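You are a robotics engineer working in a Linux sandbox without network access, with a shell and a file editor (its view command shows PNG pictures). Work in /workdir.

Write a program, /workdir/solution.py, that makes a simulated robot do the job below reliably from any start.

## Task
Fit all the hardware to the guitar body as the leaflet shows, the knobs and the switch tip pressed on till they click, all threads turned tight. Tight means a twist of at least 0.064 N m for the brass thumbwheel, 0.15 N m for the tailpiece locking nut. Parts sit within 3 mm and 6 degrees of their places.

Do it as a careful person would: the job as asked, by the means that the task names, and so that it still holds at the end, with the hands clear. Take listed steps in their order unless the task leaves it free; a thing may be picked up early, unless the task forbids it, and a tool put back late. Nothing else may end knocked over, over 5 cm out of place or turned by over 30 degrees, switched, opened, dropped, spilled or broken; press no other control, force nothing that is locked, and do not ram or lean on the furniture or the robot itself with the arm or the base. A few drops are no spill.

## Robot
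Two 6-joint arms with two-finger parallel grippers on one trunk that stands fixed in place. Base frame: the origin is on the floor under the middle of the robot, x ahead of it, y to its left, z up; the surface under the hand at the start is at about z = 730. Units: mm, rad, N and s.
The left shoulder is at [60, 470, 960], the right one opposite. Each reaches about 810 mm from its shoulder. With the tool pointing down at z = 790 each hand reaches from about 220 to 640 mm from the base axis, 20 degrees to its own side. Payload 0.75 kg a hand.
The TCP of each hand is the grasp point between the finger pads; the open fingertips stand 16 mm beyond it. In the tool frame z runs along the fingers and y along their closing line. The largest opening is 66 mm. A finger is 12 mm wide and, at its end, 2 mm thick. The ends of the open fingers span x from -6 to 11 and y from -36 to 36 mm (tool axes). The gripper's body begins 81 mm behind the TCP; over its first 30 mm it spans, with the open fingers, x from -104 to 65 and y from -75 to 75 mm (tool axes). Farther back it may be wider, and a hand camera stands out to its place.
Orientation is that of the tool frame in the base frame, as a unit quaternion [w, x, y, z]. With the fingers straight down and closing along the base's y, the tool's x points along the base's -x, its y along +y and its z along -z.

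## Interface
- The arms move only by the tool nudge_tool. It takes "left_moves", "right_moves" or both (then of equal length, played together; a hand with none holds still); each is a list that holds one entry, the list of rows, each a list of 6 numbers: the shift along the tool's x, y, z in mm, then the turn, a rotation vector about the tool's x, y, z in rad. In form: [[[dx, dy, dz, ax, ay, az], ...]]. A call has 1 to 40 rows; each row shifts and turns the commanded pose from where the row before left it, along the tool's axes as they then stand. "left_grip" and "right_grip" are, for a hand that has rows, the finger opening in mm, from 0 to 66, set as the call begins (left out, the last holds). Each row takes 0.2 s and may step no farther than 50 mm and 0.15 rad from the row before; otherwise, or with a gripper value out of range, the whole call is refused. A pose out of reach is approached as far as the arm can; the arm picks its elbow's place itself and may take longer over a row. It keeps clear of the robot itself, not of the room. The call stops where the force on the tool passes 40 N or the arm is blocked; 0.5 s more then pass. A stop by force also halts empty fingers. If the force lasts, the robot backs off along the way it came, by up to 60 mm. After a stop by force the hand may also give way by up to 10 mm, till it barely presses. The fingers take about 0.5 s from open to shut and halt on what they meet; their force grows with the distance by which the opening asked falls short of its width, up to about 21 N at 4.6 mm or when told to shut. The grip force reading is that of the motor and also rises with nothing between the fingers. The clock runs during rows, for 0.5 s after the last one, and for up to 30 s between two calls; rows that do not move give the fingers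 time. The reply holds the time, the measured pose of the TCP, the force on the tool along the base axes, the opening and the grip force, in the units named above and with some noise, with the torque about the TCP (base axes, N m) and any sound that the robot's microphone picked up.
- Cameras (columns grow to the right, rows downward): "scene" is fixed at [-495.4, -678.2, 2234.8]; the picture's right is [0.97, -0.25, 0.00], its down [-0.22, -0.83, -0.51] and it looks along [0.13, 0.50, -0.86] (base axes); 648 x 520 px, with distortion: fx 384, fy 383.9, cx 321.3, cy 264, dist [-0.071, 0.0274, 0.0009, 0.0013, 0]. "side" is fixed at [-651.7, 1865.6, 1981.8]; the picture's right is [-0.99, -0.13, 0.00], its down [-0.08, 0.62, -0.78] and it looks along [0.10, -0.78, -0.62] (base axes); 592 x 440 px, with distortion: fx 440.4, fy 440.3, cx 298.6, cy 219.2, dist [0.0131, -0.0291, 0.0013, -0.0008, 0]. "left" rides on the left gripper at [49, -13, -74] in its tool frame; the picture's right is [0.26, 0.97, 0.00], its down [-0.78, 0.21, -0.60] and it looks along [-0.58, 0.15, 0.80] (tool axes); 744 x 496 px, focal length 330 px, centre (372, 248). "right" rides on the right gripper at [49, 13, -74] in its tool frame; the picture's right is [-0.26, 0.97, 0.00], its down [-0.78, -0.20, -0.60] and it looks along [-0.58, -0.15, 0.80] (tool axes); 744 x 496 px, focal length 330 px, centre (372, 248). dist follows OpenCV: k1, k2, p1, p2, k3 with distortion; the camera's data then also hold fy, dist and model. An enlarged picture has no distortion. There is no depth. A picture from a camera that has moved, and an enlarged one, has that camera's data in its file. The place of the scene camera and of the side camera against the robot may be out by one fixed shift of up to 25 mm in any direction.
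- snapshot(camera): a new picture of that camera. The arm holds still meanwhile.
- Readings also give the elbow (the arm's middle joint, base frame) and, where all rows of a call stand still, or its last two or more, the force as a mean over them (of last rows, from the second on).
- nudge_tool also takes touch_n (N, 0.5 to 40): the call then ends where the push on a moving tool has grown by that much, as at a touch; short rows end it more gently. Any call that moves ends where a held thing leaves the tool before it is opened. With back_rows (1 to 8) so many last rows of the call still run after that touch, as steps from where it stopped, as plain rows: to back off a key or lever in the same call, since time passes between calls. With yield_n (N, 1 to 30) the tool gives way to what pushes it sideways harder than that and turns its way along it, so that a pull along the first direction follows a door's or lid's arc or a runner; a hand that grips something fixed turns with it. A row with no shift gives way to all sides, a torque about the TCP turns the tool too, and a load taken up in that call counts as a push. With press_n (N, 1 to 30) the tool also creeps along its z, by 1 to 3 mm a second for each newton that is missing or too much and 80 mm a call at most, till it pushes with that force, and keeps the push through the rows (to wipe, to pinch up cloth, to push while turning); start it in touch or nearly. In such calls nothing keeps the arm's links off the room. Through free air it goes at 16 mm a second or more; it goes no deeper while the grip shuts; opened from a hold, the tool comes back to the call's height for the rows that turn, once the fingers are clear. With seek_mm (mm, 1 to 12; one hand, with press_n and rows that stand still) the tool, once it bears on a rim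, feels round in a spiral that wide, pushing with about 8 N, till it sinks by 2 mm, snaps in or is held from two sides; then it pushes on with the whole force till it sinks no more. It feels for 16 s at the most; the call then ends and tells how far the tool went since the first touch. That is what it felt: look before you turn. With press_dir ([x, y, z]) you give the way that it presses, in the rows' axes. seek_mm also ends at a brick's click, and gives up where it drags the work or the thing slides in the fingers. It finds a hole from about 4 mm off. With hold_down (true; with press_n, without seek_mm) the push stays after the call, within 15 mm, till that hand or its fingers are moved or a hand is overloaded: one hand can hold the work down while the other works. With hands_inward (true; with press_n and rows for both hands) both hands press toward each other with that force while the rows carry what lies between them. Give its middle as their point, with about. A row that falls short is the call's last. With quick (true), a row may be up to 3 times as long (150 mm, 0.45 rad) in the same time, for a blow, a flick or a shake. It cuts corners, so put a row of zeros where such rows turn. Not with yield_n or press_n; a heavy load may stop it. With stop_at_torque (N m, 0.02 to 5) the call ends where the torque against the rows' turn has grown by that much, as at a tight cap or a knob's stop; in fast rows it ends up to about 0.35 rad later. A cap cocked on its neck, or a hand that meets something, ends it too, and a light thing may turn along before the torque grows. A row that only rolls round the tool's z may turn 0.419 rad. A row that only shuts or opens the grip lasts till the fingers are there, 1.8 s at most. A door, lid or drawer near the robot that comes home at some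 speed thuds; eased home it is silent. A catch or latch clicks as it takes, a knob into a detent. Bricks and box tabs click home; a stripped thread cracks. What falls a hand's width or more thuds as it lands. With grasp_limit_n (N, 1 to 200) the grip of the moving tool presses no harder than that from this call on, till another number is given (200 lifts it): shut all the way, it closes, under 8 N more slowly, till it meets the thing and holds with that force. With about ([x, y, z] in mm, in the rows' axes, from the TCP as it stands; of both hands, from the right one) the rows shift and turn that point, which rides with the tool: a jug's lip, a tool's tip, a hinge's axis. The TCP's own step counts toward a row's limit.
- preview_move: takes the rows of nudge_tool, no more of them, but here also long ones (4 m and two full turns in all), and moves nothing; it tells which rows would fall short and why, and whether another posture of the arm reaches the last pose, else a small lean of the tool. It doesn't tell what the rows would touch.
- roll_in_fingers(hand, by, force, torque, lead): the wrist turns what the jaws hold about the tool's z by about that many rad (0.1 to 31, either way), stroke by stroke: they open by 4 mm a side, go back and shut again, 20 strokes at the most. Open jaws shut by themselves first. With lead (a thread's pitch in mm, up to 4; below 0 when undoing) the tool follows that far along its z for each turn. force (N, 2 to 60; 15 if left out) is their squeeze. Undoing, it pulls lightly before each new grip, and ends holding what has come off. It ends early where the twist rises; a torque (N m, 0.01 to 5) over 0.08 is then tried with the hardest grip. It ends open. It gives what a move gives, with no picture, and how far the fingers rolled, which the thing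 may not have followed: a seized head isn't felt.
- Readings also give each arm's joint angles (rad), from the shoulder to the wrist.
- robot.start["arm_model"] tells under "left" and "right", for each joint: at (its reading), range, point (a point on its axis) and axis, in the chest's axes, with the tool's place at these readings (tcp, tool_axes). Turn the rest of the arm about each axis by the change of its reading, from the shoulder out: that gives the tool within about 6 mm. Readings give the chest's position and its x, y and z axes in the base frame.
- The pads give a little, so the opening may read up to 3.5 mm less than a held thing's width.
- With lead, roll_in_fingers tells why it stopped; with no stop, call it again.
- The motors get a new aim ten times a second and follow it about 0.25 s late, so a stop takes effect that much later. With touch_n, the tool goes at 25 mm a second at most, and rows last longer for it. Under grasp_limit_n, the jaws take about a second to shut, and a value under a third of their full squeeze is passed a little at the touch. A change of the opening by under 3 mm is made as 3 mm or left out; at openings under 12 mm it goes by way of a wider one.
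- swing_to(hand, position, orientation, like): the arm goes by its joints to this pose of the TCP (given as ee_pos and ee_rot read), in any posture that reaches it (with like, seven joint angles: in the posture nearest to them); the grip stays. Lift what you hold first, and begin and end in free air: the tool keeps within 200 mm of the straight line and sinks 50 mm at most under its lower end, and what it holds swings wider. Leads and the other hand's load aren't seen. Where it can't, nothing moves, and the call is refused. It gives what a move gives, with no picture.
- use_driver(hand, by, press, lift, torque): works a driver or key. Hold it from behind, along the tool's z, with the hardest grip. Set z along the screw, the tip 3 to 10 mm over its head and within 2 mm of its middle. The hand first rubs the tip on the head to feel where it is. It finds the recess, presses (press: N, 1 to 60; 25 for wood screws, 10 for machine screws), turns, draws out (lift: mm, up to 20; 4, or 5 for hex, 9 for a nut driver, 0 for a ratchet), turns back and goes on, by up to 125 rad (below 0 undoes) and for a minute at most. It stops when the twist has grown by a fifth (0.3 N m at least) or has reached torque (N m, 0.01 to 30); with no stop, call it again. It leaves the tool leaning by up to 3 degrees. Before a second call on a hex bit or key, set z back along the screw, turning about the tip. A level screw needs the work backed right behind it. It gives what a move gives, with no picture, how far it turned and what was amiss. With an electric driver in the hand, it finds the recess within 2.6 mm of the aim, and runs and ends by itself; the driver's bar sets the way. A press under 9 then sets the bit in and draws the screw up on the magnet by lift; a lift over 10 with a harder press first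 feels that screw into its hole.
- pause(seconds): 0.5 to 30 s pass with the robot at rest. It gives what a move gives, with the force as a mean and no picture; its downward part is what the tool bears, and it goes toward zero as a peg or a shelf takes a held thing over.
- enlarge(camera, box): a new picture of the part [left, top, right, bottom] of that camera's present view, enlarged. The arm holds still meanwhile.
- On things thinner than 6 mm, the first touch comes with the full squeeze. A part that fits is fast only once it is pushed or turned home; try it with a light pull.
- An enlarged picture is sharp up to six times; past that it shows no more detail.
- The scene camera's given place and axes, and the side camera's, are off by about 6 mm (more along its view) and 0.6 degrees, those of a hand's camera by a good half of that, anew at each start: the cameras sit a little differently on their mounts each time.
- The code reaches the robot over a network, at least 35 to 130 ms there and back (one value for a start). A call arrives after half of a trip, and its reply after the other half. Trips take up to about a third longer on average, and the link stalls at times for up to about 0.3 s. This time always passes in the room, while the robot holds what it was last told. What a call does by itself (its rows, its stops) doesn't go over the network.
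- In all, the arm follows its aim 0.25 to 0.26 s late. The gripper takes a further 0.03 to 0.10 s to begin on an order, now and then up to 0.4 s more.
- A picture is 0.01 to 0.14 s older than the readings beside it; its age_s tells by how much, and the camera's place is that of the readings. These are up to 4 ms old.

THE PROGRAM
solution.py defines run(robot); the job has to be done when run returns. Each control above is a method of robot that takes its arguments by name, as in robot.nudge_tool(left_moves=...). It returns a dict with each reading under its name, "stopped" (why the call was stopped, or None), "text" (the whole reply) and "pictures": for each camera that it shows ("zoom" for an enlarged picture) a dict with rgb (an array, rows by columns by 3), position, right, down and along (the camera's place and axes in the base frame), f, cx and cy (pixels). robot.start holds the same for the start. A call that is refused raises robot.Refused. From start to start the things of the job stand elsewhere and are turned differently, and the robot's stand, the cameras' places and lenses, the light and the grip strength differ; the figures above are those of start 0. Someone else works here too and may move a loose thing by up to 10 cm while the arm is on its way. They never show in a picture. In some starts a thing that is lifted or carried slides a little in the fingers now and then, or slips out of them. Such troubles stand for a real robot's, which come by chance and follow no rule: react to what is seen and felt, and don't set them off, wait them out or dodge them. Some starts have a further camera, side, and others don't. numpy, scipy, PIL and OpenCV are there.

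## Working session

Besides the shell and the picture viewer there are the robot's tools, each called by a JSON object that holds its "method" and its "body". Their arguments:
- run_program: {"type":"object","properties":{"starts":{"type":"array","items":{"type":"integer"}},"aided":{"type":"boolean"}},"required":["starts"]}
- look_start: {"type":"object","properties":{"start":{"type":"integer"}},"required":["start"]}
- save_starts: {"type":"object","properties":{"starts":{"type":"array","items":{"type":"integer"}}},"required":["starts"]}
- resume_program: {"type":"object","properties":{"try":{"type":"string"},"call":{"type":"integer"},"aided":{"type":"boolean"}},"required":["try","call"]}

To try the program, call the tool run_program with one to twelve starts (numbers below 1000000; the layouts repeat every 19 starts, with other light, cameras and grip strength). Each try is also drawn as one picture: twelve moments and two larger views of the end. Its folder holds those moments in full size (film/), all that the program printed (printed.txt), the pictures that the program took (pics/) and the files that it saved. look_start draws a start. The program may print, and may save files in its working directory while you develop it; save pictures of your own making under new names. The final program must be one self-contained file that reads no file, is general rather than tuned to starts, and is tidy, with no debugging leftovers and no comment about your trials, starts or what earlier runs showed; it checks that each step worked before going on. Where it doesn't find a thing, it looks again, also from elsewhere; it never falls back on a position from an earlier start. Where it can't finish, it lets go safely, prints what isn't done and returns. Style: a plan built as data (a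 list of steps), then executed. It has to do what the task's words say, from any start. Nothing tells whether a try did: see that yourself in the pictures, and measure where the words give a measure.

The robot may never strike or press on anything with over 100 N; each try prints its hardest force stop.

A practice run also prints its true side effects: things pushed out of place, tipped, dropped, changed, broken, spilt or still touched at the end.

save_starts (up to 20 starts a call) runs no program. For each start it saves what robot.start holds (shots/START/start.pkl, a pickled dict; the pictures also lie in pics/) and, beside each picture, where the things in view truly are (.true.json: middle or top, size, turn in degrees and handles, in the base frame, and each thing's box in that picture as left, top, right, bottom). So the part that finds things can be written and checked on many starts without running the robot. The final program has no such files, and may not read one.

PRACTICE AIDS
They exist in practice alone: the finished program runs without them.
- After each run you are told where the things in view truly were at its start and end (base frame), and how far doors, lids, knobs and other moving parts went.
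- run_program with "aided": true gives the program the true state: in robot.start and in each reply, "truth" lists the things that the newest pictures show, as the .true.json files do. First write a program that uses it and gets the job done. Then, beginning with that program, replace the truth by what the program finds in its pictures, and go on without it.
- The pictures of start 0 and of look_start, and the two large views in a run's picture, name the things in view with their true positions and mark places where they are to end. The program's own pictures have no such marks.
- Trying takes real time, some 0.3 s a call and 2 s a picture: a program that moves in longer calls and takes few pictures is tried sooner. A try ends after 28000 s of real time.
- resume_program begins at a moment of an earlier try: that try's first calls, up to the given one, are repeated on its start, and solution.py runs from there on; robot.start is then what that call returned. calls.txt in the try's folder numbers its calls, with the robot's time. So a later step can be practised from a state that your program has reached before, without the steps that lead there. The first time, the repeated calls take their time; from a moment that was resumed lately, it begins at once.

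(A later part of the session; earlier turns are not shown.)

```bash
cd /workdir; ls; ls src dev; wc -l src/*
```

```text
__pycache__
dev
old
pics
runs
shots
solution.py
src
start0
dev:
D2.pkl
G0.pkl
G1.pkl
M0.pkl
ba0.py
ba1.py
ba2.py
base0.py
boot.py
build.sh
c2.py
c3.py
c4.py
crops.py
devlog.py
dyn.py
finger.py
finger2.py
fl.py
gm2.py
gmodel.py
ke.py
kin0.py
lib.py
load.py
mont.py
outline.txt
pdims.py
plot.py
rl.py
truth.py
v8.pkl
x1.py
x2.py

src:
a_geometry.py
b_edges.py
c_shapes.py
d_arm.py
e_bench.py
f_sight.py
  103 src/a_geometry.py
  200 src/b_edges.py
  171 src/c_shapes.py
  278 src/d_arm.py
   75 src/e_bench.py
   72 src/f_sight.py
  899 total
```

```bash
cd /workdir; cat src/a_geometry.py src/b_edges.py src/c_shapes.py
```

```text
from dataclasses import dataclass, field
from itertools import product

import cv2
import numpy as np
from scipy.interpolate import CubicSpline
from scipy.spatial.transform import Rotation


class Trouble(Exception):
    """A step didn't work out."""


# ----------------------------------------------------------------------------
# Geometry. A pose is a 4 x 4 matrix; lengths are in mm, angles in rad.
# ----------------------------------------------------------------------------
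EX, EY, EZ = np.eye(3)
DEG = np.pi / 180


def unit(v):
    v = np.asarray(v, float)
    return v / np.maximum(np.linalg.norm(v, axis=-1, keepdims=True), 1e-12)


def norm(v):
    return float(np.linalg.norm(v))


def cross(a, b):
    a, b = np.asarray(a), np.asarray(b)
    return np.stack([a[..., 1] * b[..., 2] - a[..., 2] * b[..., 1],
                     a[..., 2] * b[..., 0] - a[..., 0] * b[..., 2],
                     a[..., 0] * b[..., 1] - a[..., 1] * b[..., 0]], axis=-1)


def rot(vector):
    return cv2.Rodrigues(np.array(vector, float))[0]


def rotvec(R):
    skew = 0.5 * np.array([R[2, 1] - R[1, 2], R[0, 2] - R[2, 0], R[1, 0] - R[0, 1]])
    sine, cosine = norm(skew), 0.5 * (np.trace(R) - 1)
    if cosine < -0.9:
        return Rotation.from_matrix(R).as_rotvec()
    return skew * (np.arctan2(sine, cosine) / sine if sine > 1e-9 else 1.0)


def pose(p=(0, 0, 0), R=None):
    T = np.eye(4)
    T[:3, 3] = p
    if R is not None:
        T[:3, :3] = R
    return T


def inverse(T):
    return pose(-T[:3, :3].T @ T[:3, 3], T[:3, :3].T)


def apply(T, points):
    return np.asarray(points, float) @ T[:3, :3].T + T[:3, 3]


def shifted(T, by):
    return pose(T[:3, 3] + by, T[:3, :3])


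def turned(T, vector, about):
    R = rot(vector)
    return pose(about + R @ (T[:3, 3] - about), R @ T[:3, :3])


def gap(A, B):
    """The shift and the turn that lead from pose A to pose B."""
    return np.r_[B[:3, 3] - A[:3, 3], rotvec(B[:3, :3] @ A[:3, :3].T)]


def blend(A, B, share):
    step = gap(A, B) * share
    return pose(A[:3, 3] + step[:3], rot(step[3:]) @ A[:3, :3])


def turn_onto(a, b):
    """The least turn that lays direction a onto direction b."""
    axis = cross(a, b)
    if norm(axis) < 1e-9 and a @ b < 0:
        return np.pi * unit(cross(a, EX if abs(a[0]) < 0.9 else EY))
    return unit(axis) * np.arctan2(norm(axis), a @ b)


def angle(a, b):
    return float(np.arccos(np.clip(unit(a) @ unit(b), -1, 1)))


def wrap(a, period=2 * np.pi):
    return (a + period / 2) % period - period / 2


def heading(a):
    return np.stack([np.cos(a), np.sin(a), np.zeros_like(a)], axis=-1)


# ----------------------------------------------------------------------------
# Pictures, and fitting the edges of a known shape to them.
# ----------------------------------------------------------------------------
ANY = np.zeros(3)
LIGHT = np.array([0.58, 0.58, 0.58])
BLUE = np.array([-0.45, -0.25, 0.95])
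TEAL = np.array([-1.0, 0.3, 0.5])
WOOD = np.array([0.7, 0.6, -0.4])


class View:
    """One picture, with the pose T of its camera and a mask of what is hidden."""

    def __init__(self, picture, T):
        self.rgb = np.ascontiguousarray(picture["rgb"])
        self.image = cv2.GaussianBlur(self.rgb.astype(np.float32), (0, 0), 0.7)
        self.f = picture["f"]
        self.centre = np.array([picture["cx"], picture["cy"]]) - 0.5
        self.T = T
        self.hidden = np.zeros(self.rgb.shape[:2], np.uint8)

    def project(self, points):
        c = (np.asarray(points, float) - self.T[:3, 3]) @ self.T[:3, :3]
        return self.f * c[..., :2] / np.maximum(c[..., 2:], 1.0) + self.centre

    def depth(self, points):
        return (np.asarray(points, float) - self.T[:3, 3]) @ self.T[:3, 2]

    def ray(self, uv):
        d = (np.asarray(uv, float) - self.centre) / self.f
        return np.concatenate([d, np.ones_like(d[..., :1])], axis=-1) @ self.T[:3, :3].T

    def on_level(self, uv, z):
        ray = self.ray(uv)
        return self.T[:3, 3] + ray * (z - self.T[2, 3]) / np.minimum(ray[..., 2:], -1e-3)

    def sample(self, uv, image=None):
        uv = np.asarray(uv, np.float32)
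        return cv2.remap(self.image if image is None else image, uv[..., 0], uv[..., 1],
                         cv2.INTER_LINEAR, borderMode=cv2.BORDER_REPLICATE)

    def sees(self, uv, mask=None, border=3):
        mask = self.hidden if mask is None else mask
        rows, cols = mask.shape
        u, v = np.round(np.clip(uv, -1e4, 1e4)).astype(int).T
        inside = (u >= border) & (v >= border) & (u < cols - border) & (v < rows - border)
        return inside & (mask[np.clip(v, 0, rows - 1), np.clip(u, 0, cols - 1)] == 0)

    def mask(self, solids, grow=0, base=None):
        """Marks the pixels that convex solids, given by their corners, cover."""
        mask = np.zeros_like(self.hidden) if base is None else base.copy()
        for corners in solids:
            ahead = corners[self.depth(corners) > 5]
            if len(ahead) >= 3:
                hull = cv2.convexHull(np.clip(self.project(ahead), -2e4, 2e4).round().astype(np.int32))
                cv2.fillConvexPoly(mask, hull, 1)
                if grow:
                    cv2.polylines(mask, [hull], True, 1, 2 * int(grow))
        return mask


def edges(points, tangents, sides, colour=ANY, weight=1.0):
    """Edge samples, one a row. `sides` point to where the picture has more of `colour`."""
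    points = np.asarray(points, float).reshape(-1, 3)
    columns = [np.broadcast_to(c, points.shape) for c in (points, tangents, sides, colour)]
    return np.hstack(columns + [np.full((len(points), 1), weight)])


def line(a, b, side, colour=ANY, step=2.0, weight=1.0, count=None):
    a, b = np.array(a, float), np.array(b, float)
    n = count or max(2, int(norm(b - a) / step))
    return edges(a + np.outer((np.arange(n) + 0.5) / n, b - a), unit(b - a), side, colour, weight)


def circle(centre, radius, colour=ANY, count=24, weight=1.0):
    out = heading((np.arange(count) + 0.5) * 2 * np.pi / count)
    return edges(np.array(centre) + radius * out, cross(EZ, out), -out, colour, weight)


def flanks(centre, radius, low, high, eye, colour=ANY, count=6, weight=1.0):
    """The two lines along which an upright cylinder is seen against its background."""
    to_eye = eye[:2] - centre[:2]
    spread = np.arccos(min(radius / max(norm(to_eye), 1e-6), 1.0))
    found = []
    for sign in (1, -1):
        out = heading(np.arctan2(to_eye[1], to_eye[0]) + sign * spread)
        foot = np.r_[centre[:2], 0] + radius * out
        found.append(line(foot + low * EZ, foot + high * EZ, -out, colour, weight=weight, count=count))
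    return np.vstack(found)


def moved(E, T):
    R = T[:3, :3].T
    return np.hstack([E[:, :3] @ R + T[:3, 3], E[:, 3:6] @ R, E[:, 6:9] @ R, E[:, 9:]])


def in_picture(view, E):
    """Where edge samples lie in a view, and their normals there."""
    uv = view.project(E[:, :3])
    along = unit(view.project(E[:, :3] + 0.1 * E[:, 3:6]) - uv)
    normal = np.c_[along[:, 1], -along[:, 0]]
    side = view.project(E[:, :3] + 0.1 * E[:, 6:9]) - uv
    return uv, normal * np.where((side * normal).sum(1) < 0, -1.0, 1.0)[:, None]


def strength(slope, colour):
    """How much a change of colour looks like the expected edge."""
    size = np.linalg.norm(slope, axis=-1)
    signed = (slope * colour).sum(-1)
    return np.where(colour.any(-1), np.clip(1.5 * signed, 0, size), size)


def find_edges(view, E, reach, mask=None):
    """Searches across each sample. Gives which were seen, their pixels, normals, offsets, contrasts."""
    uv, normal = in_picture(view, E)
    index = np.flatnonzero(view.sees(uv, mask) & (view.depth(E[:, :3]) > 20))
    uv, normal = uv[index], normal[index]
    if not len(index):
        return index, uv, normal, np.zeros(0), np.zeros(0)
    half = int(np.ceil(reach)) + 2
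    steps = np.arange(-half, half + 1.0)
    across = uv[:, None] + steps[None, :, None] * normal[:, None]
    along = np.c_[-normal[:, 1], normal[:, 0]][:, None]
    profile = sum(view.sample(across + k * along) for k in (-1.5, 0, 1.5)) / 3
    score = strength(profile[:, 2:] - profile[:, :-2], E[index, None, 9:12])
    peak = (score[:, 1:-1] >= score[:, 2:]) & (score[:, 1:-1] > score[:, :-2])
    clear = view.sees(across[:, 2:-2].reshape(-1, 2), mask).reshape(len(index), -1)
    merit = np.sqrt(score[:, 1:-1]) * peak * clear * np.exp(-0.5 * (steps[2:-2] / reach) ** 2)
    best = merit.argmax(1) + 1
    rows = np.arange(len(index))
    a, b, c = score[rows, best - 1], score[rows, best], score[rows, best + 1]
    offset = steps[best + 1] + np.clip(0.5 * (a - c) / np.minimum(a - 2 * b + c, -1e-6), -0.5, 0.5)
    return index, uv, normal, offset, b * (merit[rows, best - 1] > 0)


@dataclass
class Fit:
    T: np.ndarray
    support: float      # share of the samples in view that lie on an edge
    count: int          # samples that lie on an edge
    seen: float         # share of all samples that are in view
    cov: np.ndarray     # of the shift of `about` and the turn


def fit_edges(views, shape, T, spread, reaches, masks=None, about=None, mean=None, noise=1.2):
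    """Moves pose T till shape(eye) lies on the views' edges.

    `spread` is the prior about pose `mean`: six deviations, or an information matrix.
    `reaches` are the search distances in pixels of the rounds, coarse to fine."""
    masks = masks or [None] * len(views)
    mean = T if mean is None else mean
    local = np.zeros(3) if about is None else apply(inverse(T), about)
    prior = np.diag(np.array(spread, float) ** -2) if np.ndim(spread) == 1 else spread
    information, good, total, full = prior, 0, 0, 1
    for reach in reaches:
        found, total, full = [], 0, 0
        for view, mask in zip(views, masks):
            E = shape(apply(inverse(T), view.T[:3, 3]))
            index, uv, normal, offset, contrast = find_edges(view, moved(E, T), reach, mask)
            trust = E[index, 12] * np.clip((contrast - 3) / 12, 0, 1)
            found.append((view, E[index, :3], uv + offset[:, None] * normal, normal, trust))
            total, full = total + len(index), full + len(E)
        for cutoff in (1.6 * reach, reach, max(0.7 * reach, 1.5)):
            centre = apply(T, local)
            information, good = prior.copy(), 0
            pull = prior @ np.r_[apply(mean, local) - centre, rotvec(mean[:3, :3] @ T[:3, :3].T)]
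            for view, points, target, normal, trust in found:
                P = apply(T, points)
                uv = view.project(P)
                error = ((target - uv) * normal).sum(1)
                in_camera = np.c_[normal * view.f, -((uv - view.centre) * normal).sum(1)]
                push = in_camera @ view.T[:3, :3].T / np.maximum(view.depth(P), 1)[:, None]
                J = np.c_[push, cross(P - centre, push)]
                w = trust * np.clip(1 - (error / cutoff) ** 2, 0, 1) ** 2 / max(noise, 0.6 * reach) ** 2
                information += J.T @ (J * w[:, None])
                pull += J.T @ (w * error)
                good += int(((abs(error) < 1.3) & (trust > 0.2)).sum())
            step = np.linalg.solve(information, pull)
            T = shifted(turned(T, step[3:], centre), step[:3])
    return Fit(T, good / max(total, 1), good, total / max(full, 1), np.linalg.inv(information))


def best_shift(view, E, reach, mask=None):
    """The shift in pixels that lays the samples best on edges, and how well they lie then."""
    uv, normal = in_picture(view, E)
    keep = view.sees(uv, mask)
    if keep.sum() < 6:
        return np.zeros(2), 0.0
    thin = max(1, int(keep.sum()) // 120)
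    uv, normal, E = uv[keep][::thin], normal[keep][::thin], E[keep][::thin]
    stride = max(1.0, reach / 12)
    ticks = np.arange(-reach, reach + 0.1, stride)
    shifts = np.array(list(product(ticks, ticks)))
    at = uv[None] + shifts[:, None]
    slope = view.sample(at + stride * normal) - view.sample(at - stride * normal)
    score = np.minimum(strength(slope, E[None, :, 9:12]), 30) @ E[:, 12] / (30 * E[:, 12].sum())
    best = int((score * (1 - 0.15 * (shifts ** 2).sum(1) / reach ** 2)).argmax())
    return shifts[best], float(score[best])


# ----------------------------------------------------------------------------
# What the things look like. The work frame has its origin on the job board under the
# guitar's middle, y from the neck to the tail and z up. A part's frame has its origin in
# the middle of its underside and x along its length.
# ----------------------------------------------------------------------------
TABLE, TOP, FLOOR = -9.0, 42.0, 26.0    # heights: bench, guitar top, cavity floor
BOARD = (-170, 160, -370, 370)
CAVITIES = [(0, 0), (0, -90)]
POSTS = [(-37, 48), (37, 48)]
STUDS = [(-41, 102), (41, 102)]
VOLUME_POTS = [(-92, 32), (-126, 72)]
TONE_POTS = [(-88, 96), (-108, 142)]
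SWITCH = (88, -134)
BINDING = np.array([
    (-29.0, -185.9), (-33.1, -177.7), (-33.5, -167.0), (-34.2, -154.9), (-36.9, -144.9),
    (-41.9, -137.5), (-49.7, -134.4), (-57.7, -135.7), (-65.1, -140.0), (-71.2, -147.6),
    (-75.9, -156.4), (-81.0, -163.0), (-88.8, -165.5), (-96.9, -164.1), (-104.7, -159.8),
    (-111.2, -151.9), (-115.3, -140.6), (-117.4, -126.9), (-117.5, -110.5), (-114.7, -92.4),
    (-109.1, -74.5), (-104.1, -58.9), (-102.0, -45.6), (-103.2, -32.5), (-107.3, -19.1),
    (-115.4, -3.1), (-129.4, 18.2), (-139.7, 35.5), (-146.4, 52.6), (-150.1, 70.1),
    (-151.4, 87.1), (-150.6, 104.4), (-147.3, 122.0), (-142.0, 137.7), (-134.5, 151.5),
    (-124.6, 163.3), (-112.3, 173.2), (-98.2, 181.1), (-83.4, 187.0), (-66.0, 191.9),
    (-41.4, 196.1), (-16.3, 197.8), (12.4, 197.8), (37.6, 196.0), (62.6, 191.5), (80.4, 186.1),
    (94.8, 180.0), (108.5, 172.2), (120.7, 162.7), (130.8, 151.8), (138.9, 139.0), (145.0, 124.1),
    (149.0, 107.0), (150.8, 89.7), (150.7, 72.8), (148.5, 55.0), (143.5, 37.0), (135.0, 18.9),
    (121.0, -2.3), (111.2, -18.2), (105.9, -30.9), (103.2, -43.7), (102.8, -60.2), (109.2, -84.8),
    (119.9, -110.0), (124.9, -131.6), (124.6, -150.0), (121.6, -165.3), (116.8, -178.7),
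    (110.5, -189.2), (102.8, -195.8), (93.6, -198.6), (84.4, -197.6), (77.2, -193.6),
    (72.7, -186.6), (69.8, -177.6), (66.3, -168.4), (59.9, -161.9), (52.4, -160.2),
    (44.6, -161.4), (38.8, -166.4), (35.9, -173.4), (33.5, -182.3), (27.9, -189.4)])


def rounded_box(length, width, corner, step=2.5):
    """Points round a rectangle with rounded corners, in order, and their outward normals."""
    points, normals = [], []
    inner = np.array([length / 2 - corner, width / 2 - corner, 0])
    count = int(np.clip(np.ceil(corner * 2.5 / step), 2, 12))
    for quarter in range(4):
        out = heading((quarter + (np.arange(count) + 0.5) / count) * np.pi / 2)
        side = heading(np.array((quarter + 1) * np.pi / 2)).round()
        start, end = np.sign(out[0]) * inner, np.sign(side + cross(EZ, side)) * inner
        n = int(norm(end - start) / step)
        points += [start + corner * out, start + corner * side + np.outer((np.arange(n) + 0.5) / max(n, 1), end - start)]
        normals += [out, np.tile(side, (n, 1))]
    return np.vstack(points), np.vstack(normals)


def rim(length, width, corner, at, colour=ANY, step=2.5):
    points, normals = rounded_box(length, width, corner, step)
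    return edges(points + at, cross(EZ, normals), -normals, colour)


def spot(radius, at, colour=-LIGHT, count=12):
    return circle(at, radius, colour, count)


class Kind:
    """A kind of part: a prism with rounded corners, and the marks on its two faces."""

    def __init__(self, name, size, corner=None, chamfer=0.0, crown=0.0, marks=(), under=()):
        self.name = name
        self.length, self.width, self.height = size
        self.round = corner is None
        self.chamfer, self.crown = chamfer, crown
        corner = self.width / 2 if self.round else corner
        step = min(2.5, self.width / 12)
        self.points, self.normals = rounded_box(self.length, self.width, corner, step)
        self.ring = rim(self.length, self.width, corner, (0, 0, 0), step=step)
        self.marks = np.vstack([np.zeros((0, 13)), *marks])
        self.under = np.vstack([np.zeros((0, 13)), *under])
        self.middle = EZ * self.height / 2
        self.corners = np.vstack([self.points, self.points + EZ * (self.height + crown)])

    def edges(self, eye):
        """The edges that are seen from a point given in the part's frame."""
        sight = unit(eye - self.middle - self.points)
        facing = (sight * self.normals).sum(1)
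        above, below = eye[2] > self.height + 3, eye[2] < -3
        foot, shoulder, top = self.ring.copy(), self.ring.copy(), self.ring.copy()
        shoulder[:, 2] = self.height - 1.2 * self.chamfer
        top[:, :3] += self.height * EZ - self.chamfer * self.normals
        slope_seen = facing + 0.85 * sight[:, 2] > 0.15
        found = [foot[(facing > 0.05) | below], top[slope_seen | above]]
        if self.chamfer:
            found.append(shoulder[(facing > 0.05) | slope_seen])
        for k in np.flatnonzero((facing > 0) != np.roll(facing > 0, 1)):
            k = k if abs(facing[k]) < abs(facing[k - 1]) else k - 1
            if abs(sight[k, 2]) < 0.93:
                found.append(line(foot[k, :3], shoulder[k, :3], -self.normals[k], step=1.2))
        return np.vstack(found + [self.marks] * int(above) + [self.under] * int(below))


PAIR = (-1, 1)
SIX = np.arange(6) - 2.5
WHEEL = Kind("thumbwheel", (19.8, 19.8, 6), chamfer=0.9,
             marks=[spot(2.7, (0, 0, 6), count=16)], under=[spot(2.7, (0, 0, 0), count=16)])
NUT = Kind("locking nut", (17.9, 17.9, 12), chamfer=0.9, under=[spot(3.2, (0, 0, 0), count=16)])
KNOB = Kind("knob", (24.1, 24.1, 14), chamfer=1.0, under=[spot(3.2, (0, 0, 0), count=16)])
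TIP = Kind("switch tip", (11, 11, 15), chamfer=1.0, under=[spot(2.0, (0, 0, 0))])
BRIDGE = Kind("bridge", (88.1, 14.15, 9), 7, crown=4,
              marks=[spot(2.8, (37 * s, 0, 9), count=16) for s in PAIR]
              + [rim(7.7, 8.2, 1, (10.25 * k, 0, 12.1), -BLUE, 3.0) for k in SIX])
TAILPIECE = Kind("tailpiece", (101.1, 19.2, 12), 9.55, crown=4,
                 marks=[spot(3.3, (41 * s, 0, 12), count=20) for s in PAIR])
SHIM = Kind("shim", (68.5, 36.5, 7.5), 0.3)
PICKUP = Kind("pickup", (70.1, 38.1, 19.5), 3.2, crown=0.7,
              marks=[spot(2.27, (10 * k, 9 * s, 20.4), count=8) for k in SIX for s in PAIR])
SURROUND = Kind("surround", (90.1, 46.1, 8), 3.2,
                marks=[rim(71, 39, 2.2, (0, 0, 8), -LIGHT)]
                + [spot(1.45, (40.5 * s, 18 * t, 8), count=6) for s in PAIR for t in PAIR])


def binding(count):
    """Points along the middle of the guitar's white edge, and their outward normals."""
    run = np.r_[0, np.cumsum(np.linalg.norm(np.diff(BINDING, axis=0), axis=1))]
    curve, at = CubicSpline(run, BINDING), np.linspace(2, run[-1] - 2, count)
    return np.c_[curve(at), np.full(count, TOP)], cross(EZ, np.c_[unit(curve(at, 1)), np.zeros(count)])


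def guitar_edges():
    points, out = binding(330)
    x0, x1, y0, y1 = BOARD
    found = [edges(points + s * 1.08 * out, cross(out, EZ), -s * out, LIGHT) for s in PAIR]
    found.append(rim(x1 - x0, y1 - y0, 8, ((x0 + x1) / 2, (y0 + y1) / 2, 0), TEAL, 5.0))
    found += [rim(71.85, 39.85, 2, (*xy, TOP), -WOOD) for xy in CAVITIES]
    found += [circle((*xy, TOP + 1.6), 6.1, BLUE) for xy in POSTS]
    found += [circle((*xy, TOP + 3.1), 7.1, BLUE) for xy in STUDS]
    found.append(circle((*SWITCH, TOP + 1), 16.05, LIGHT, 40))
    for xy, out in product(VOLUME_POTS + TONE_POTS, heading(np.arange(6) * np.pi / 3 + np.pi / 2)):
        middle, along = np.r_[xy, TOP + 2.65] + 5.8 * out, 2.5 * cross(EZ, out)
        found.append(line(middle - along, middle + along, -out, BLUE, count=3))
    return np.vstack(found)


GUITAR_EDGES = guitar_edges()

# The fingers, in the tool's frame.
PAD_X, FINGER_END = 3.5, 16.0


def finger_edges(opening):
    found = []
    for s in PAIR:
        near = np.array([PAD_X + 4.88, s * (opening / 2 + 1.8), FINGER_END])
        far = np.array([PAD_X - 4.88, s * (opening / 2 - 0.1), FINGER_END])
        up_near, up_far = np.array([0.196, s * 0.443, -1]), np.array([-0.366, s * 0.101, -1])
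        found += [line(far + EX, far + 8.8 * EX, (0, -s, 0.3), LIGHT, count=12),
                  line(far + 2 * up_far, far + 50 * up_far, (0, -s, 0), LIGHT, count=30),
                  line(near + 3 * up_near, near + 30 * up_near, (1, 0, 0.3), LIGHT, count=20)]
    return np.vstack(found)


def finger_solids(opening):
    blade = [(-4.9, 0, 16), (4.9, 0, 16), (-4.9, 1.9, 16), (4.9, 1.9, 16), (15, 5, -35), (15, 24.6, -35),
             (-23.5, 5, -35), (-23.5, 24, -35), (-33.5, 7.5, -62), (17.5, 7.5, -62)]
    root = [(x, y, z) for x, z in ((-32, -62), (-2, -35), (18, -35), (23, -40), (25, -48), (25, -66))
            for y in (4, 28)]
    return [(np.array(solid) + (PAD_X, opening / 2, 0)) * (1, s, 1) for solid in (blade, root) for s in PAIR]


def finger_points(opening):
    """Points on the fingers' skin, for keeping them off things."""
    return np.array([(PAD_X + x, s * (opening / 2 + y), FINGER_END - up)
                     for up in (0, 3, 7, 12, 19, 28, 40, 55) for s in PAIR
                     for x in (-5 - 0.37 * up, 0, 5 + 0.2 * up) for y in (0.1 * up, 2 + 0.44 * up)])


BODY_POINTS = np.array(list(product(np.linspace(-104, 65, 9), np.linspace(-75, 75, 7), (-81.0,)))
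                       + list(product((-104, 65), np.linspace(-75, 75, 7), (-111.0,))))
```

```bash
cd /workdir; cat src/d_arm.py
```

```text
# ----------------------------------------------------------------------------
# One arm: its kinematics, what its readings are off by, and how its soft joints are led.
# ----------------------------------------------------------------------------
JOINTS = [0, 1, 3, 4, 5, 6]
DOWN = np.diag([-1.0, 1.0, -1.0])
LEAST_BEND = 0.36                                           # of the elbow; straighter is out of reach
FRICTION = np.array([5, 7, 7, 2.3, 2, 4.5]) * 1e-3          # how far an aim must lead a joint
LEAST_STEP = np.array([0.8, 1.0, 1.0, 0.3, 0.3, 0.8]) * 1e-3
STIFFNESS = np.array([43, 265, 227, 10.4, 37, 10.4]) * 1e3  # N mm / rad
LOCAL_ERROR = np.array([0.9, 0.9, 0.7, 0.004, 0.004, 0.004])


def about_axis(k, a):
    """Rotation matrices about the k-th axis."""
    a = np.asarray(a, float)
    R = np.zeros(a.shape + (3, 3))
    i, j = (k + 1) % 3, (k + 2) % 3
    R[..., k, k] = 1
    R[..., i, i] = R[..., j, j] = np.cos(a)
    R[..., j, i] = np.sin(a)
    R[..., i, j] = -np.sin(a)
    return R


def pointing(azimuth, tilt):
    """Tool axes for fingers that lean from straight down toward an azimuth, closing level."""
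    return about_axis(2, azimuth) @ about_axis(1, -np.asarray(tilt, float)) @ DOWN


def frame_of(picture):
    axes = np.array([picture["right"], picture["down"], picture["along"]]).T
    return pose(picture["position"], Rotation.from_matrix(axes).as_matrix())


class Chain:
    """Waist, shoulder, elbow and a ball wrist, with all angles counted right-handed."""

    def __init__(self, model, chest):
        point = np.array(model["point"])[JOINTS] + chest
        mirror = np.sign(model["axis"][0][2])
        self.sign = np.array([mirror, 1, 1, mirror, 1, mirror])
        self.start = np.array(model["at"])[JOINTS] * self.sign
        self.limits = np.sort(np.array(model["range"])[JOINTS] * self.sign[:, None], axis=1)
        self.shoulder = point[1]
        upper = (point[2] - point[1]) @ about_axis(2, self.start[0])
        self.upper, self.crook = norm(upper), np.arctan2(upper[0], upper[2]) - self.start[1]
        self.fore, self.hand = norm(point[4] - point[2]), norm(np.array(model["tcp"]) + chest - point[4])

    def links(self, q):
        """The tool's pose, and each joint's axis and a point on it."""
        waist = about_axis(2, q[0])
        fore = waist @ about_axis(1, q[1] + q[2])
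        rolled = fore @ about_axis(2, q[3])
        R = rolled @ about_axis(1, q[4]) @ about_axis(2, q[5])
        elbow = self.shoulder + self.upper * (waist @ about_axis(1, q[1] + self.crook))[:, 2]
        wrist = elbow + self.fore * fore[:, 2]
        axes = np.array([EZ, waist[:, 1], waist[:, 1], fore[:, 2], rolled[:, 1], R[:, 2]])
        points = np.array([self.shoulder, self.shoulder, elbow, wrist, wrist, wrist])
        return pose(wrist + self.hand * R[:, 2], R), axes, points

    def forward(self, q):
        return self.links(q)[0]

    def jacobian(self, q, point=(0, 0, 0)):
        """How a point, given in the tool's frame, shifts and turns with each joint."""
        T, axes, points = self.links(q)
        return np.hstack([cross(axes, apply(T, point) - points), axes]).T

    def inverse(self, T):
        """Joint angles for one pose or many; the elbow is straight where they are too far."""
        R = T[..., :3, :3]
        wrist = T[..., :3, 3] - self.hand * R[..., 2] - self.shoulder
        a, b = self.upper, self.fore
        bend = np.arccos(np.clip(((wrist ** 2).sum(-1) - a * a - b * b) / (2 * a * b), -1, 1))
        waist = np.arctan2(wrist[..., 1], wrist[..., 0])
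        lean = (np.arctan2(np.hypot(wrist[..., 0], wrist[..., 1]), wrist[..., 2])
                - np.arctan2(b * np.sin(bend), a + b * np.cos(bend)))
        M = np.swapaxes(about_axis(2, waist) @ about_axis(1, lean + bend), -1, -2) @ R
        return np.stack([waist, lean - self.crook, bend + self.crook, np.arctan2(M[..., 1, 2], M[..., 0, 2]),
                         np.arccos(np.clip(M[..., 2, 2], -1, 1)), np.arctan2(M[..., 2, 1], -M[..., 2, 0])], -1)

    def room(self, q):
        """How far, in rad, joint angles are from the nearest limit or stretched posture."""
        inside = np.minimum(q - self.limits[:, 0], self.limits[:, 1] - q).min(-1) - 0.05
        return np.minimum.reduce([inside, q[..., 2] - self.crook - LEAST_BEND, q[..., 4] - 0.3,
                                  1.5 - abs(q[..., 3])])


class Arm:
    def __init__(self, robot, side):
        self.robot, self.side = robot, side
        self.chain = Chain(robot.start["arm_model"][side], np.array(robot.start["chest position"]).round(-1))
        self.q = self.chain.start.copy()                # as read
        self.aim = self.q.copy()                        # as commanded
        self.sag = np.array([0, 13, 11, 0, 0, 0]) * 1e-3  # reading less aim, friction apart
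        self.opening = robot.start[side + "_gripper_width"]
        self.force, self.torque, self.heard = np.zeros(3), np.zeros(3), ""
        self.held = None
        self.mount = inverse(self.chain.forward(self.q)) @ frame_of(robot.start["pictures"][side])
        self.given_mount = self.mount
        # The error of the readings: joint offsets, the base's place in the work frame, an
        # offset of the tool, and a remainder that holds only near where it was seen.
        self.error = np.zeros(21)
        self.error[6:9] = -450, 0, -739
        self.cov = np.diag(np.r_[0.06, 0.015, 0.015, [0.05] * 3, 100, 100, 12,
                                 [0.8] * 3, [0.004] * 3, LOCAL_ERROR] ** 2)
        self.seen_at = self.q

    # -- Where the tool truly is

    def tool_at(self, q, error=None):
        e = self.error if error is None else error
        T = self.chain.forward(q + e[:6]) @ pose(e[9:12], rot(e[12:15]))
        return pose(T[:3, 3] + e[6:9] + e[15:18], rot(e[18:]) @ T[:3, :3])

    @property
    def tool(self):
        return self.tool_at(self.q)

    def joints_for(self, T):
        e, T = self.error, np.array(T)
        T[..., :3, 3] -= e[6:9] + e[15:18]
        T[..., :3, :3] = rot(-e[18:]) @ T[..., :3, :3]
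        return self.chain.inverse(T @ inverse(pose(e[9:12], rot(e[12:15])))) - e[:6]

    def room(self, T):
        return self.chain.room(self.joints_for(T))

    def doubt(self):
        """Ages the remainder. Gives how the tool's pose hangs on the error, and its covariance."""
        keep = np.r_[np.ones(15), np.full(6, 0.97 * np.exp(-norm(self.q - self.seen_at) / 0.8))]
        self.error, self.seen_at = self.error * keep, self.q
        self.cov = self.cov * np.outer(keep, keep) + np.diag((1 - keep ** 2) * np.r_[np.zeros(15), LOCAL_ERROR ** 2])
        T = self.tool
        H = np.array([gap(T, self.tool_at(self.q, self.error + 1e-5 * e)) for e in np.eye(21)]).T / 1e-5
        return H, H @ self.cov @ H.T

    def correct(self, H, prior, T, posterior):
        """Takes in that the tool was seen at pose T."""
        gain = self.cov @ H.T @ np.linalg.inv(prior)
        for _ in range(3):
            self.error = self.error + gain @ gap(self.tool, T)
        self.cov = self.cov - gain @ (prior - posterior) @ gain.T

    # -- Calls to the robot

    def read(self, reply):
        """Takes a reply's readings. Joints, elbow and tool together give finer angles than each."""
        value = {k[len(self.side) + 1:]: np.array(v) for k, v in reply.items() if k.startswith(self.side + "_")}
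        q = value["joint angles"][JOINTS] * self.chain.sign
        T, axes, points = self.chain.links(q)
        measured = pose(value["ee_pos"], Rotation.from_quat(np.roll(value["ee_rot"], -1)).as_matrix())
        elbow = cross(axes, points[2] - points).T * (np.arange(6) < 2)
        noise = np.r_[[4e-4] * 6, [0.08] * 3, [8e-4] * 3, [0.08] * 3]
        A = np.vstack([np.eye(6), self.chain.jacobian(q), elbow]) / noise[:, None]
        b = np.r_[np.zeros(6), gap(T, measured), value["elbow"] - points[2]] / noise
        self.q = q + np.linalg.lstsq(A, b, rcond=None)[0]
        self.opening = float(value["gripper_width"])
        self.force = value.get("mean force", value["contact_force"])
        self.torque = value["wrist_torque"]
        self.heard = reply["text"]
        return reply

    def rows_for(self, aims):
        rows, T = [], self.chain.forward(self.aim)
        for aim in aims:
            goal = self.chain.forward(aim)
            step = gap(T, goal)
            count = int(max(norm(step[:3]) / 49, norm(step[3:]) / 0.148)) + 1
            for left in range(count, 0, -1):
                after = blend(T, goal, 1 / left)
                local = inverse(T) @ after
                rows.append(np.r_[local[:3, 3], rotvec(local[:3, :3])].tolist())
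                T = after
        return rows

    def send(self, aims, grip=None, **options):
        rows = self.rows_for(aims)
        if grip is not None:
            options[self.side + "_grip"] = float(np.clip(grip, 0, 66))
        for first in range(0, len(rows), 40):
            reply = self.read(self.robot.nudge_tool(**{self.side + "_moves": [rows[first:first + 40]]}, **options))
            if reply["stopped"]:
                self.stand()
                raise Trouble(f"the {self.side} arm was stopped: {reply['stopped']}")
        self.aim = np.array(aims[-1])

    def swing(self, q):
        """Goes to these joint angles by an absolute command, so that the aim is known."""
        T = self.chain.forward(q)
        like = np.insert(q * self.chain.sign, 2, 0.0)
        self.read(self.robot.swing_to(hand=self.side, position=T[:3, 3].tolist(), like=like.tolist(),
                                      orientation=np.roll(Rotation.from_matrix(T[:3, :3]).as_quat(), 1).tolist()))
        self.aim = np.array(q)

    def stand(self):
        self.swing(self.q - self.sag)

    def rest(self, rows=1):
        self.send([self.aim] * rows)

    def grip(self, opening, force=200):
        self.send([self.aim], grip=opening, grasp_limit_n=force)

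    # -- Moves

    def follow(self, path, grip=None, learn=True):
        """Leads the joints through these angles, each by what its friction takes."""
        aims, aim, last, way = [], self.aim, self.q, np.zeros(6)
        for q in path:
            moves = abs(q - last) > np.where(np.sign(q - last) == way, 0, LEAST_STEP)
            way = np.where(moves, np.sign(q - last), way)
            aim = np.where(moves, q - self.sag + way * FRICTION, aim)
            last = np.where(moves, q, last)
            aims.append(aim)
        self.send(aims + [aim], grip)
        if learn:
            self.sag += 0.7 * np.clip(self.q - last, -0.02, 0.02) * abs(way)

    def line(self, T, step=12.0, about=(0, 0, 0)):
        """Joint angles along a straight way from here to pose T, easing out at its end."""
        pivot = pose(about)
        start, goal = self.tool @ pivot, T @ pivot
        way = gap(start, goal)
        count = int(np.ceil(1.5 * max(norm(way[:3]) / step, norm(way[3:]) / 0.13, 0.1)))
        shares = np.arange(1, count + 1) / count
        shares = 1.5 * shares - 0.5 * shares ** 3
        path = self.joints_for([blend(start, goal, s) @ inverse(pivot) for s in shares])
        if self.chain.room(path).min() < -0.2 or abs(np.diff(np.vstack([self.q, path]), axis=0)).max() > 1.0:
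            raise Trouble(f"the {self.side} arm can't reach there")
        return path

    def move(self, T, step=12.0, about=(0, 0, 0), **how):
        self.follow(self.line(T, step, about), **how)

    def trim(self, T, about, within=0.15, tries=4, heading_weight=40.0):
        """Brings a point of the tool over its place in pose T with the wrist, whose joints run easiest."""
        pivot = pose(about)
        for attempt in range(tries + 1):
            off = gap(self.tool @ pivot, T @ pivot)[[0, 1, 5]]
            miss = max(norm(off[:2]), abs(off[2]) * heading_weight)
            if miss < within or attempt == tries:
                return miss
            J = self.chain.jacobian(self.q + self.error[:6], about)[[0, 1, 5], 3:]
            turn = np.linalg.solve(J, off) * [1, 1, heading_weight > 0]
            self.follow([self.q + np.r_[0, 0, 0, np.clip(turn, -0.03, 0.03)]])

    def press(self, force, about, steps=3):
        """Pushes down through a point of the tool with about this force."""
        torque = self.chain.jacobian(self.q + self.error[:6], about)[2] * -force
        aim = self.q - self.sag + torque / STIFFNESS + FRICTION * np.tanh(torque / STIFFNESS / 0.002)
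        self.send([self.aim + (aim - self.aim) * k / steps for k in range(1, steps + 1)] + [aim])

    # -- Pictures

    def view(self, box=None):
        """A picture of the hand's camera, posed in the work frame, with the fingers masked."""
        if box is None:
            picture = self.robot.snapshot(camera=self.side)["pictures"][self.side]
        else:
            picture = self.robot.enlarge(camera=self.side, box=box)["pictures"]["zoom"]
        view = View(picture, self.mount)
        view.hidden = view.mask(finger_solids(self.opening), view.f / 130)
        view.T = self.tool @ self.mount
        return view

    def calibrate_mount(self, picture):
        """Finds how the camera sits on the hand from where it sees the fingers."""
        view, E = View(picture, self.given_mount), finger_edges(self.opening)
        shift, _ = best_shift(view, E, 30)
        guess = pose(view.T[:3, :3] @ np.r_[shift, 0] * 100 / view.f)
        fit = fit_edges([view], lambda eye: E, guess, [5] * 3 + [0.004] * 3, (16, 10, 5, 3, 2, 2),
                        mean=np.eye(4), noise=0.5)
        if fit.support > 0.5:
            self.mount = inverse(fit.T) @ self.given_mount
        return fit.support
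```

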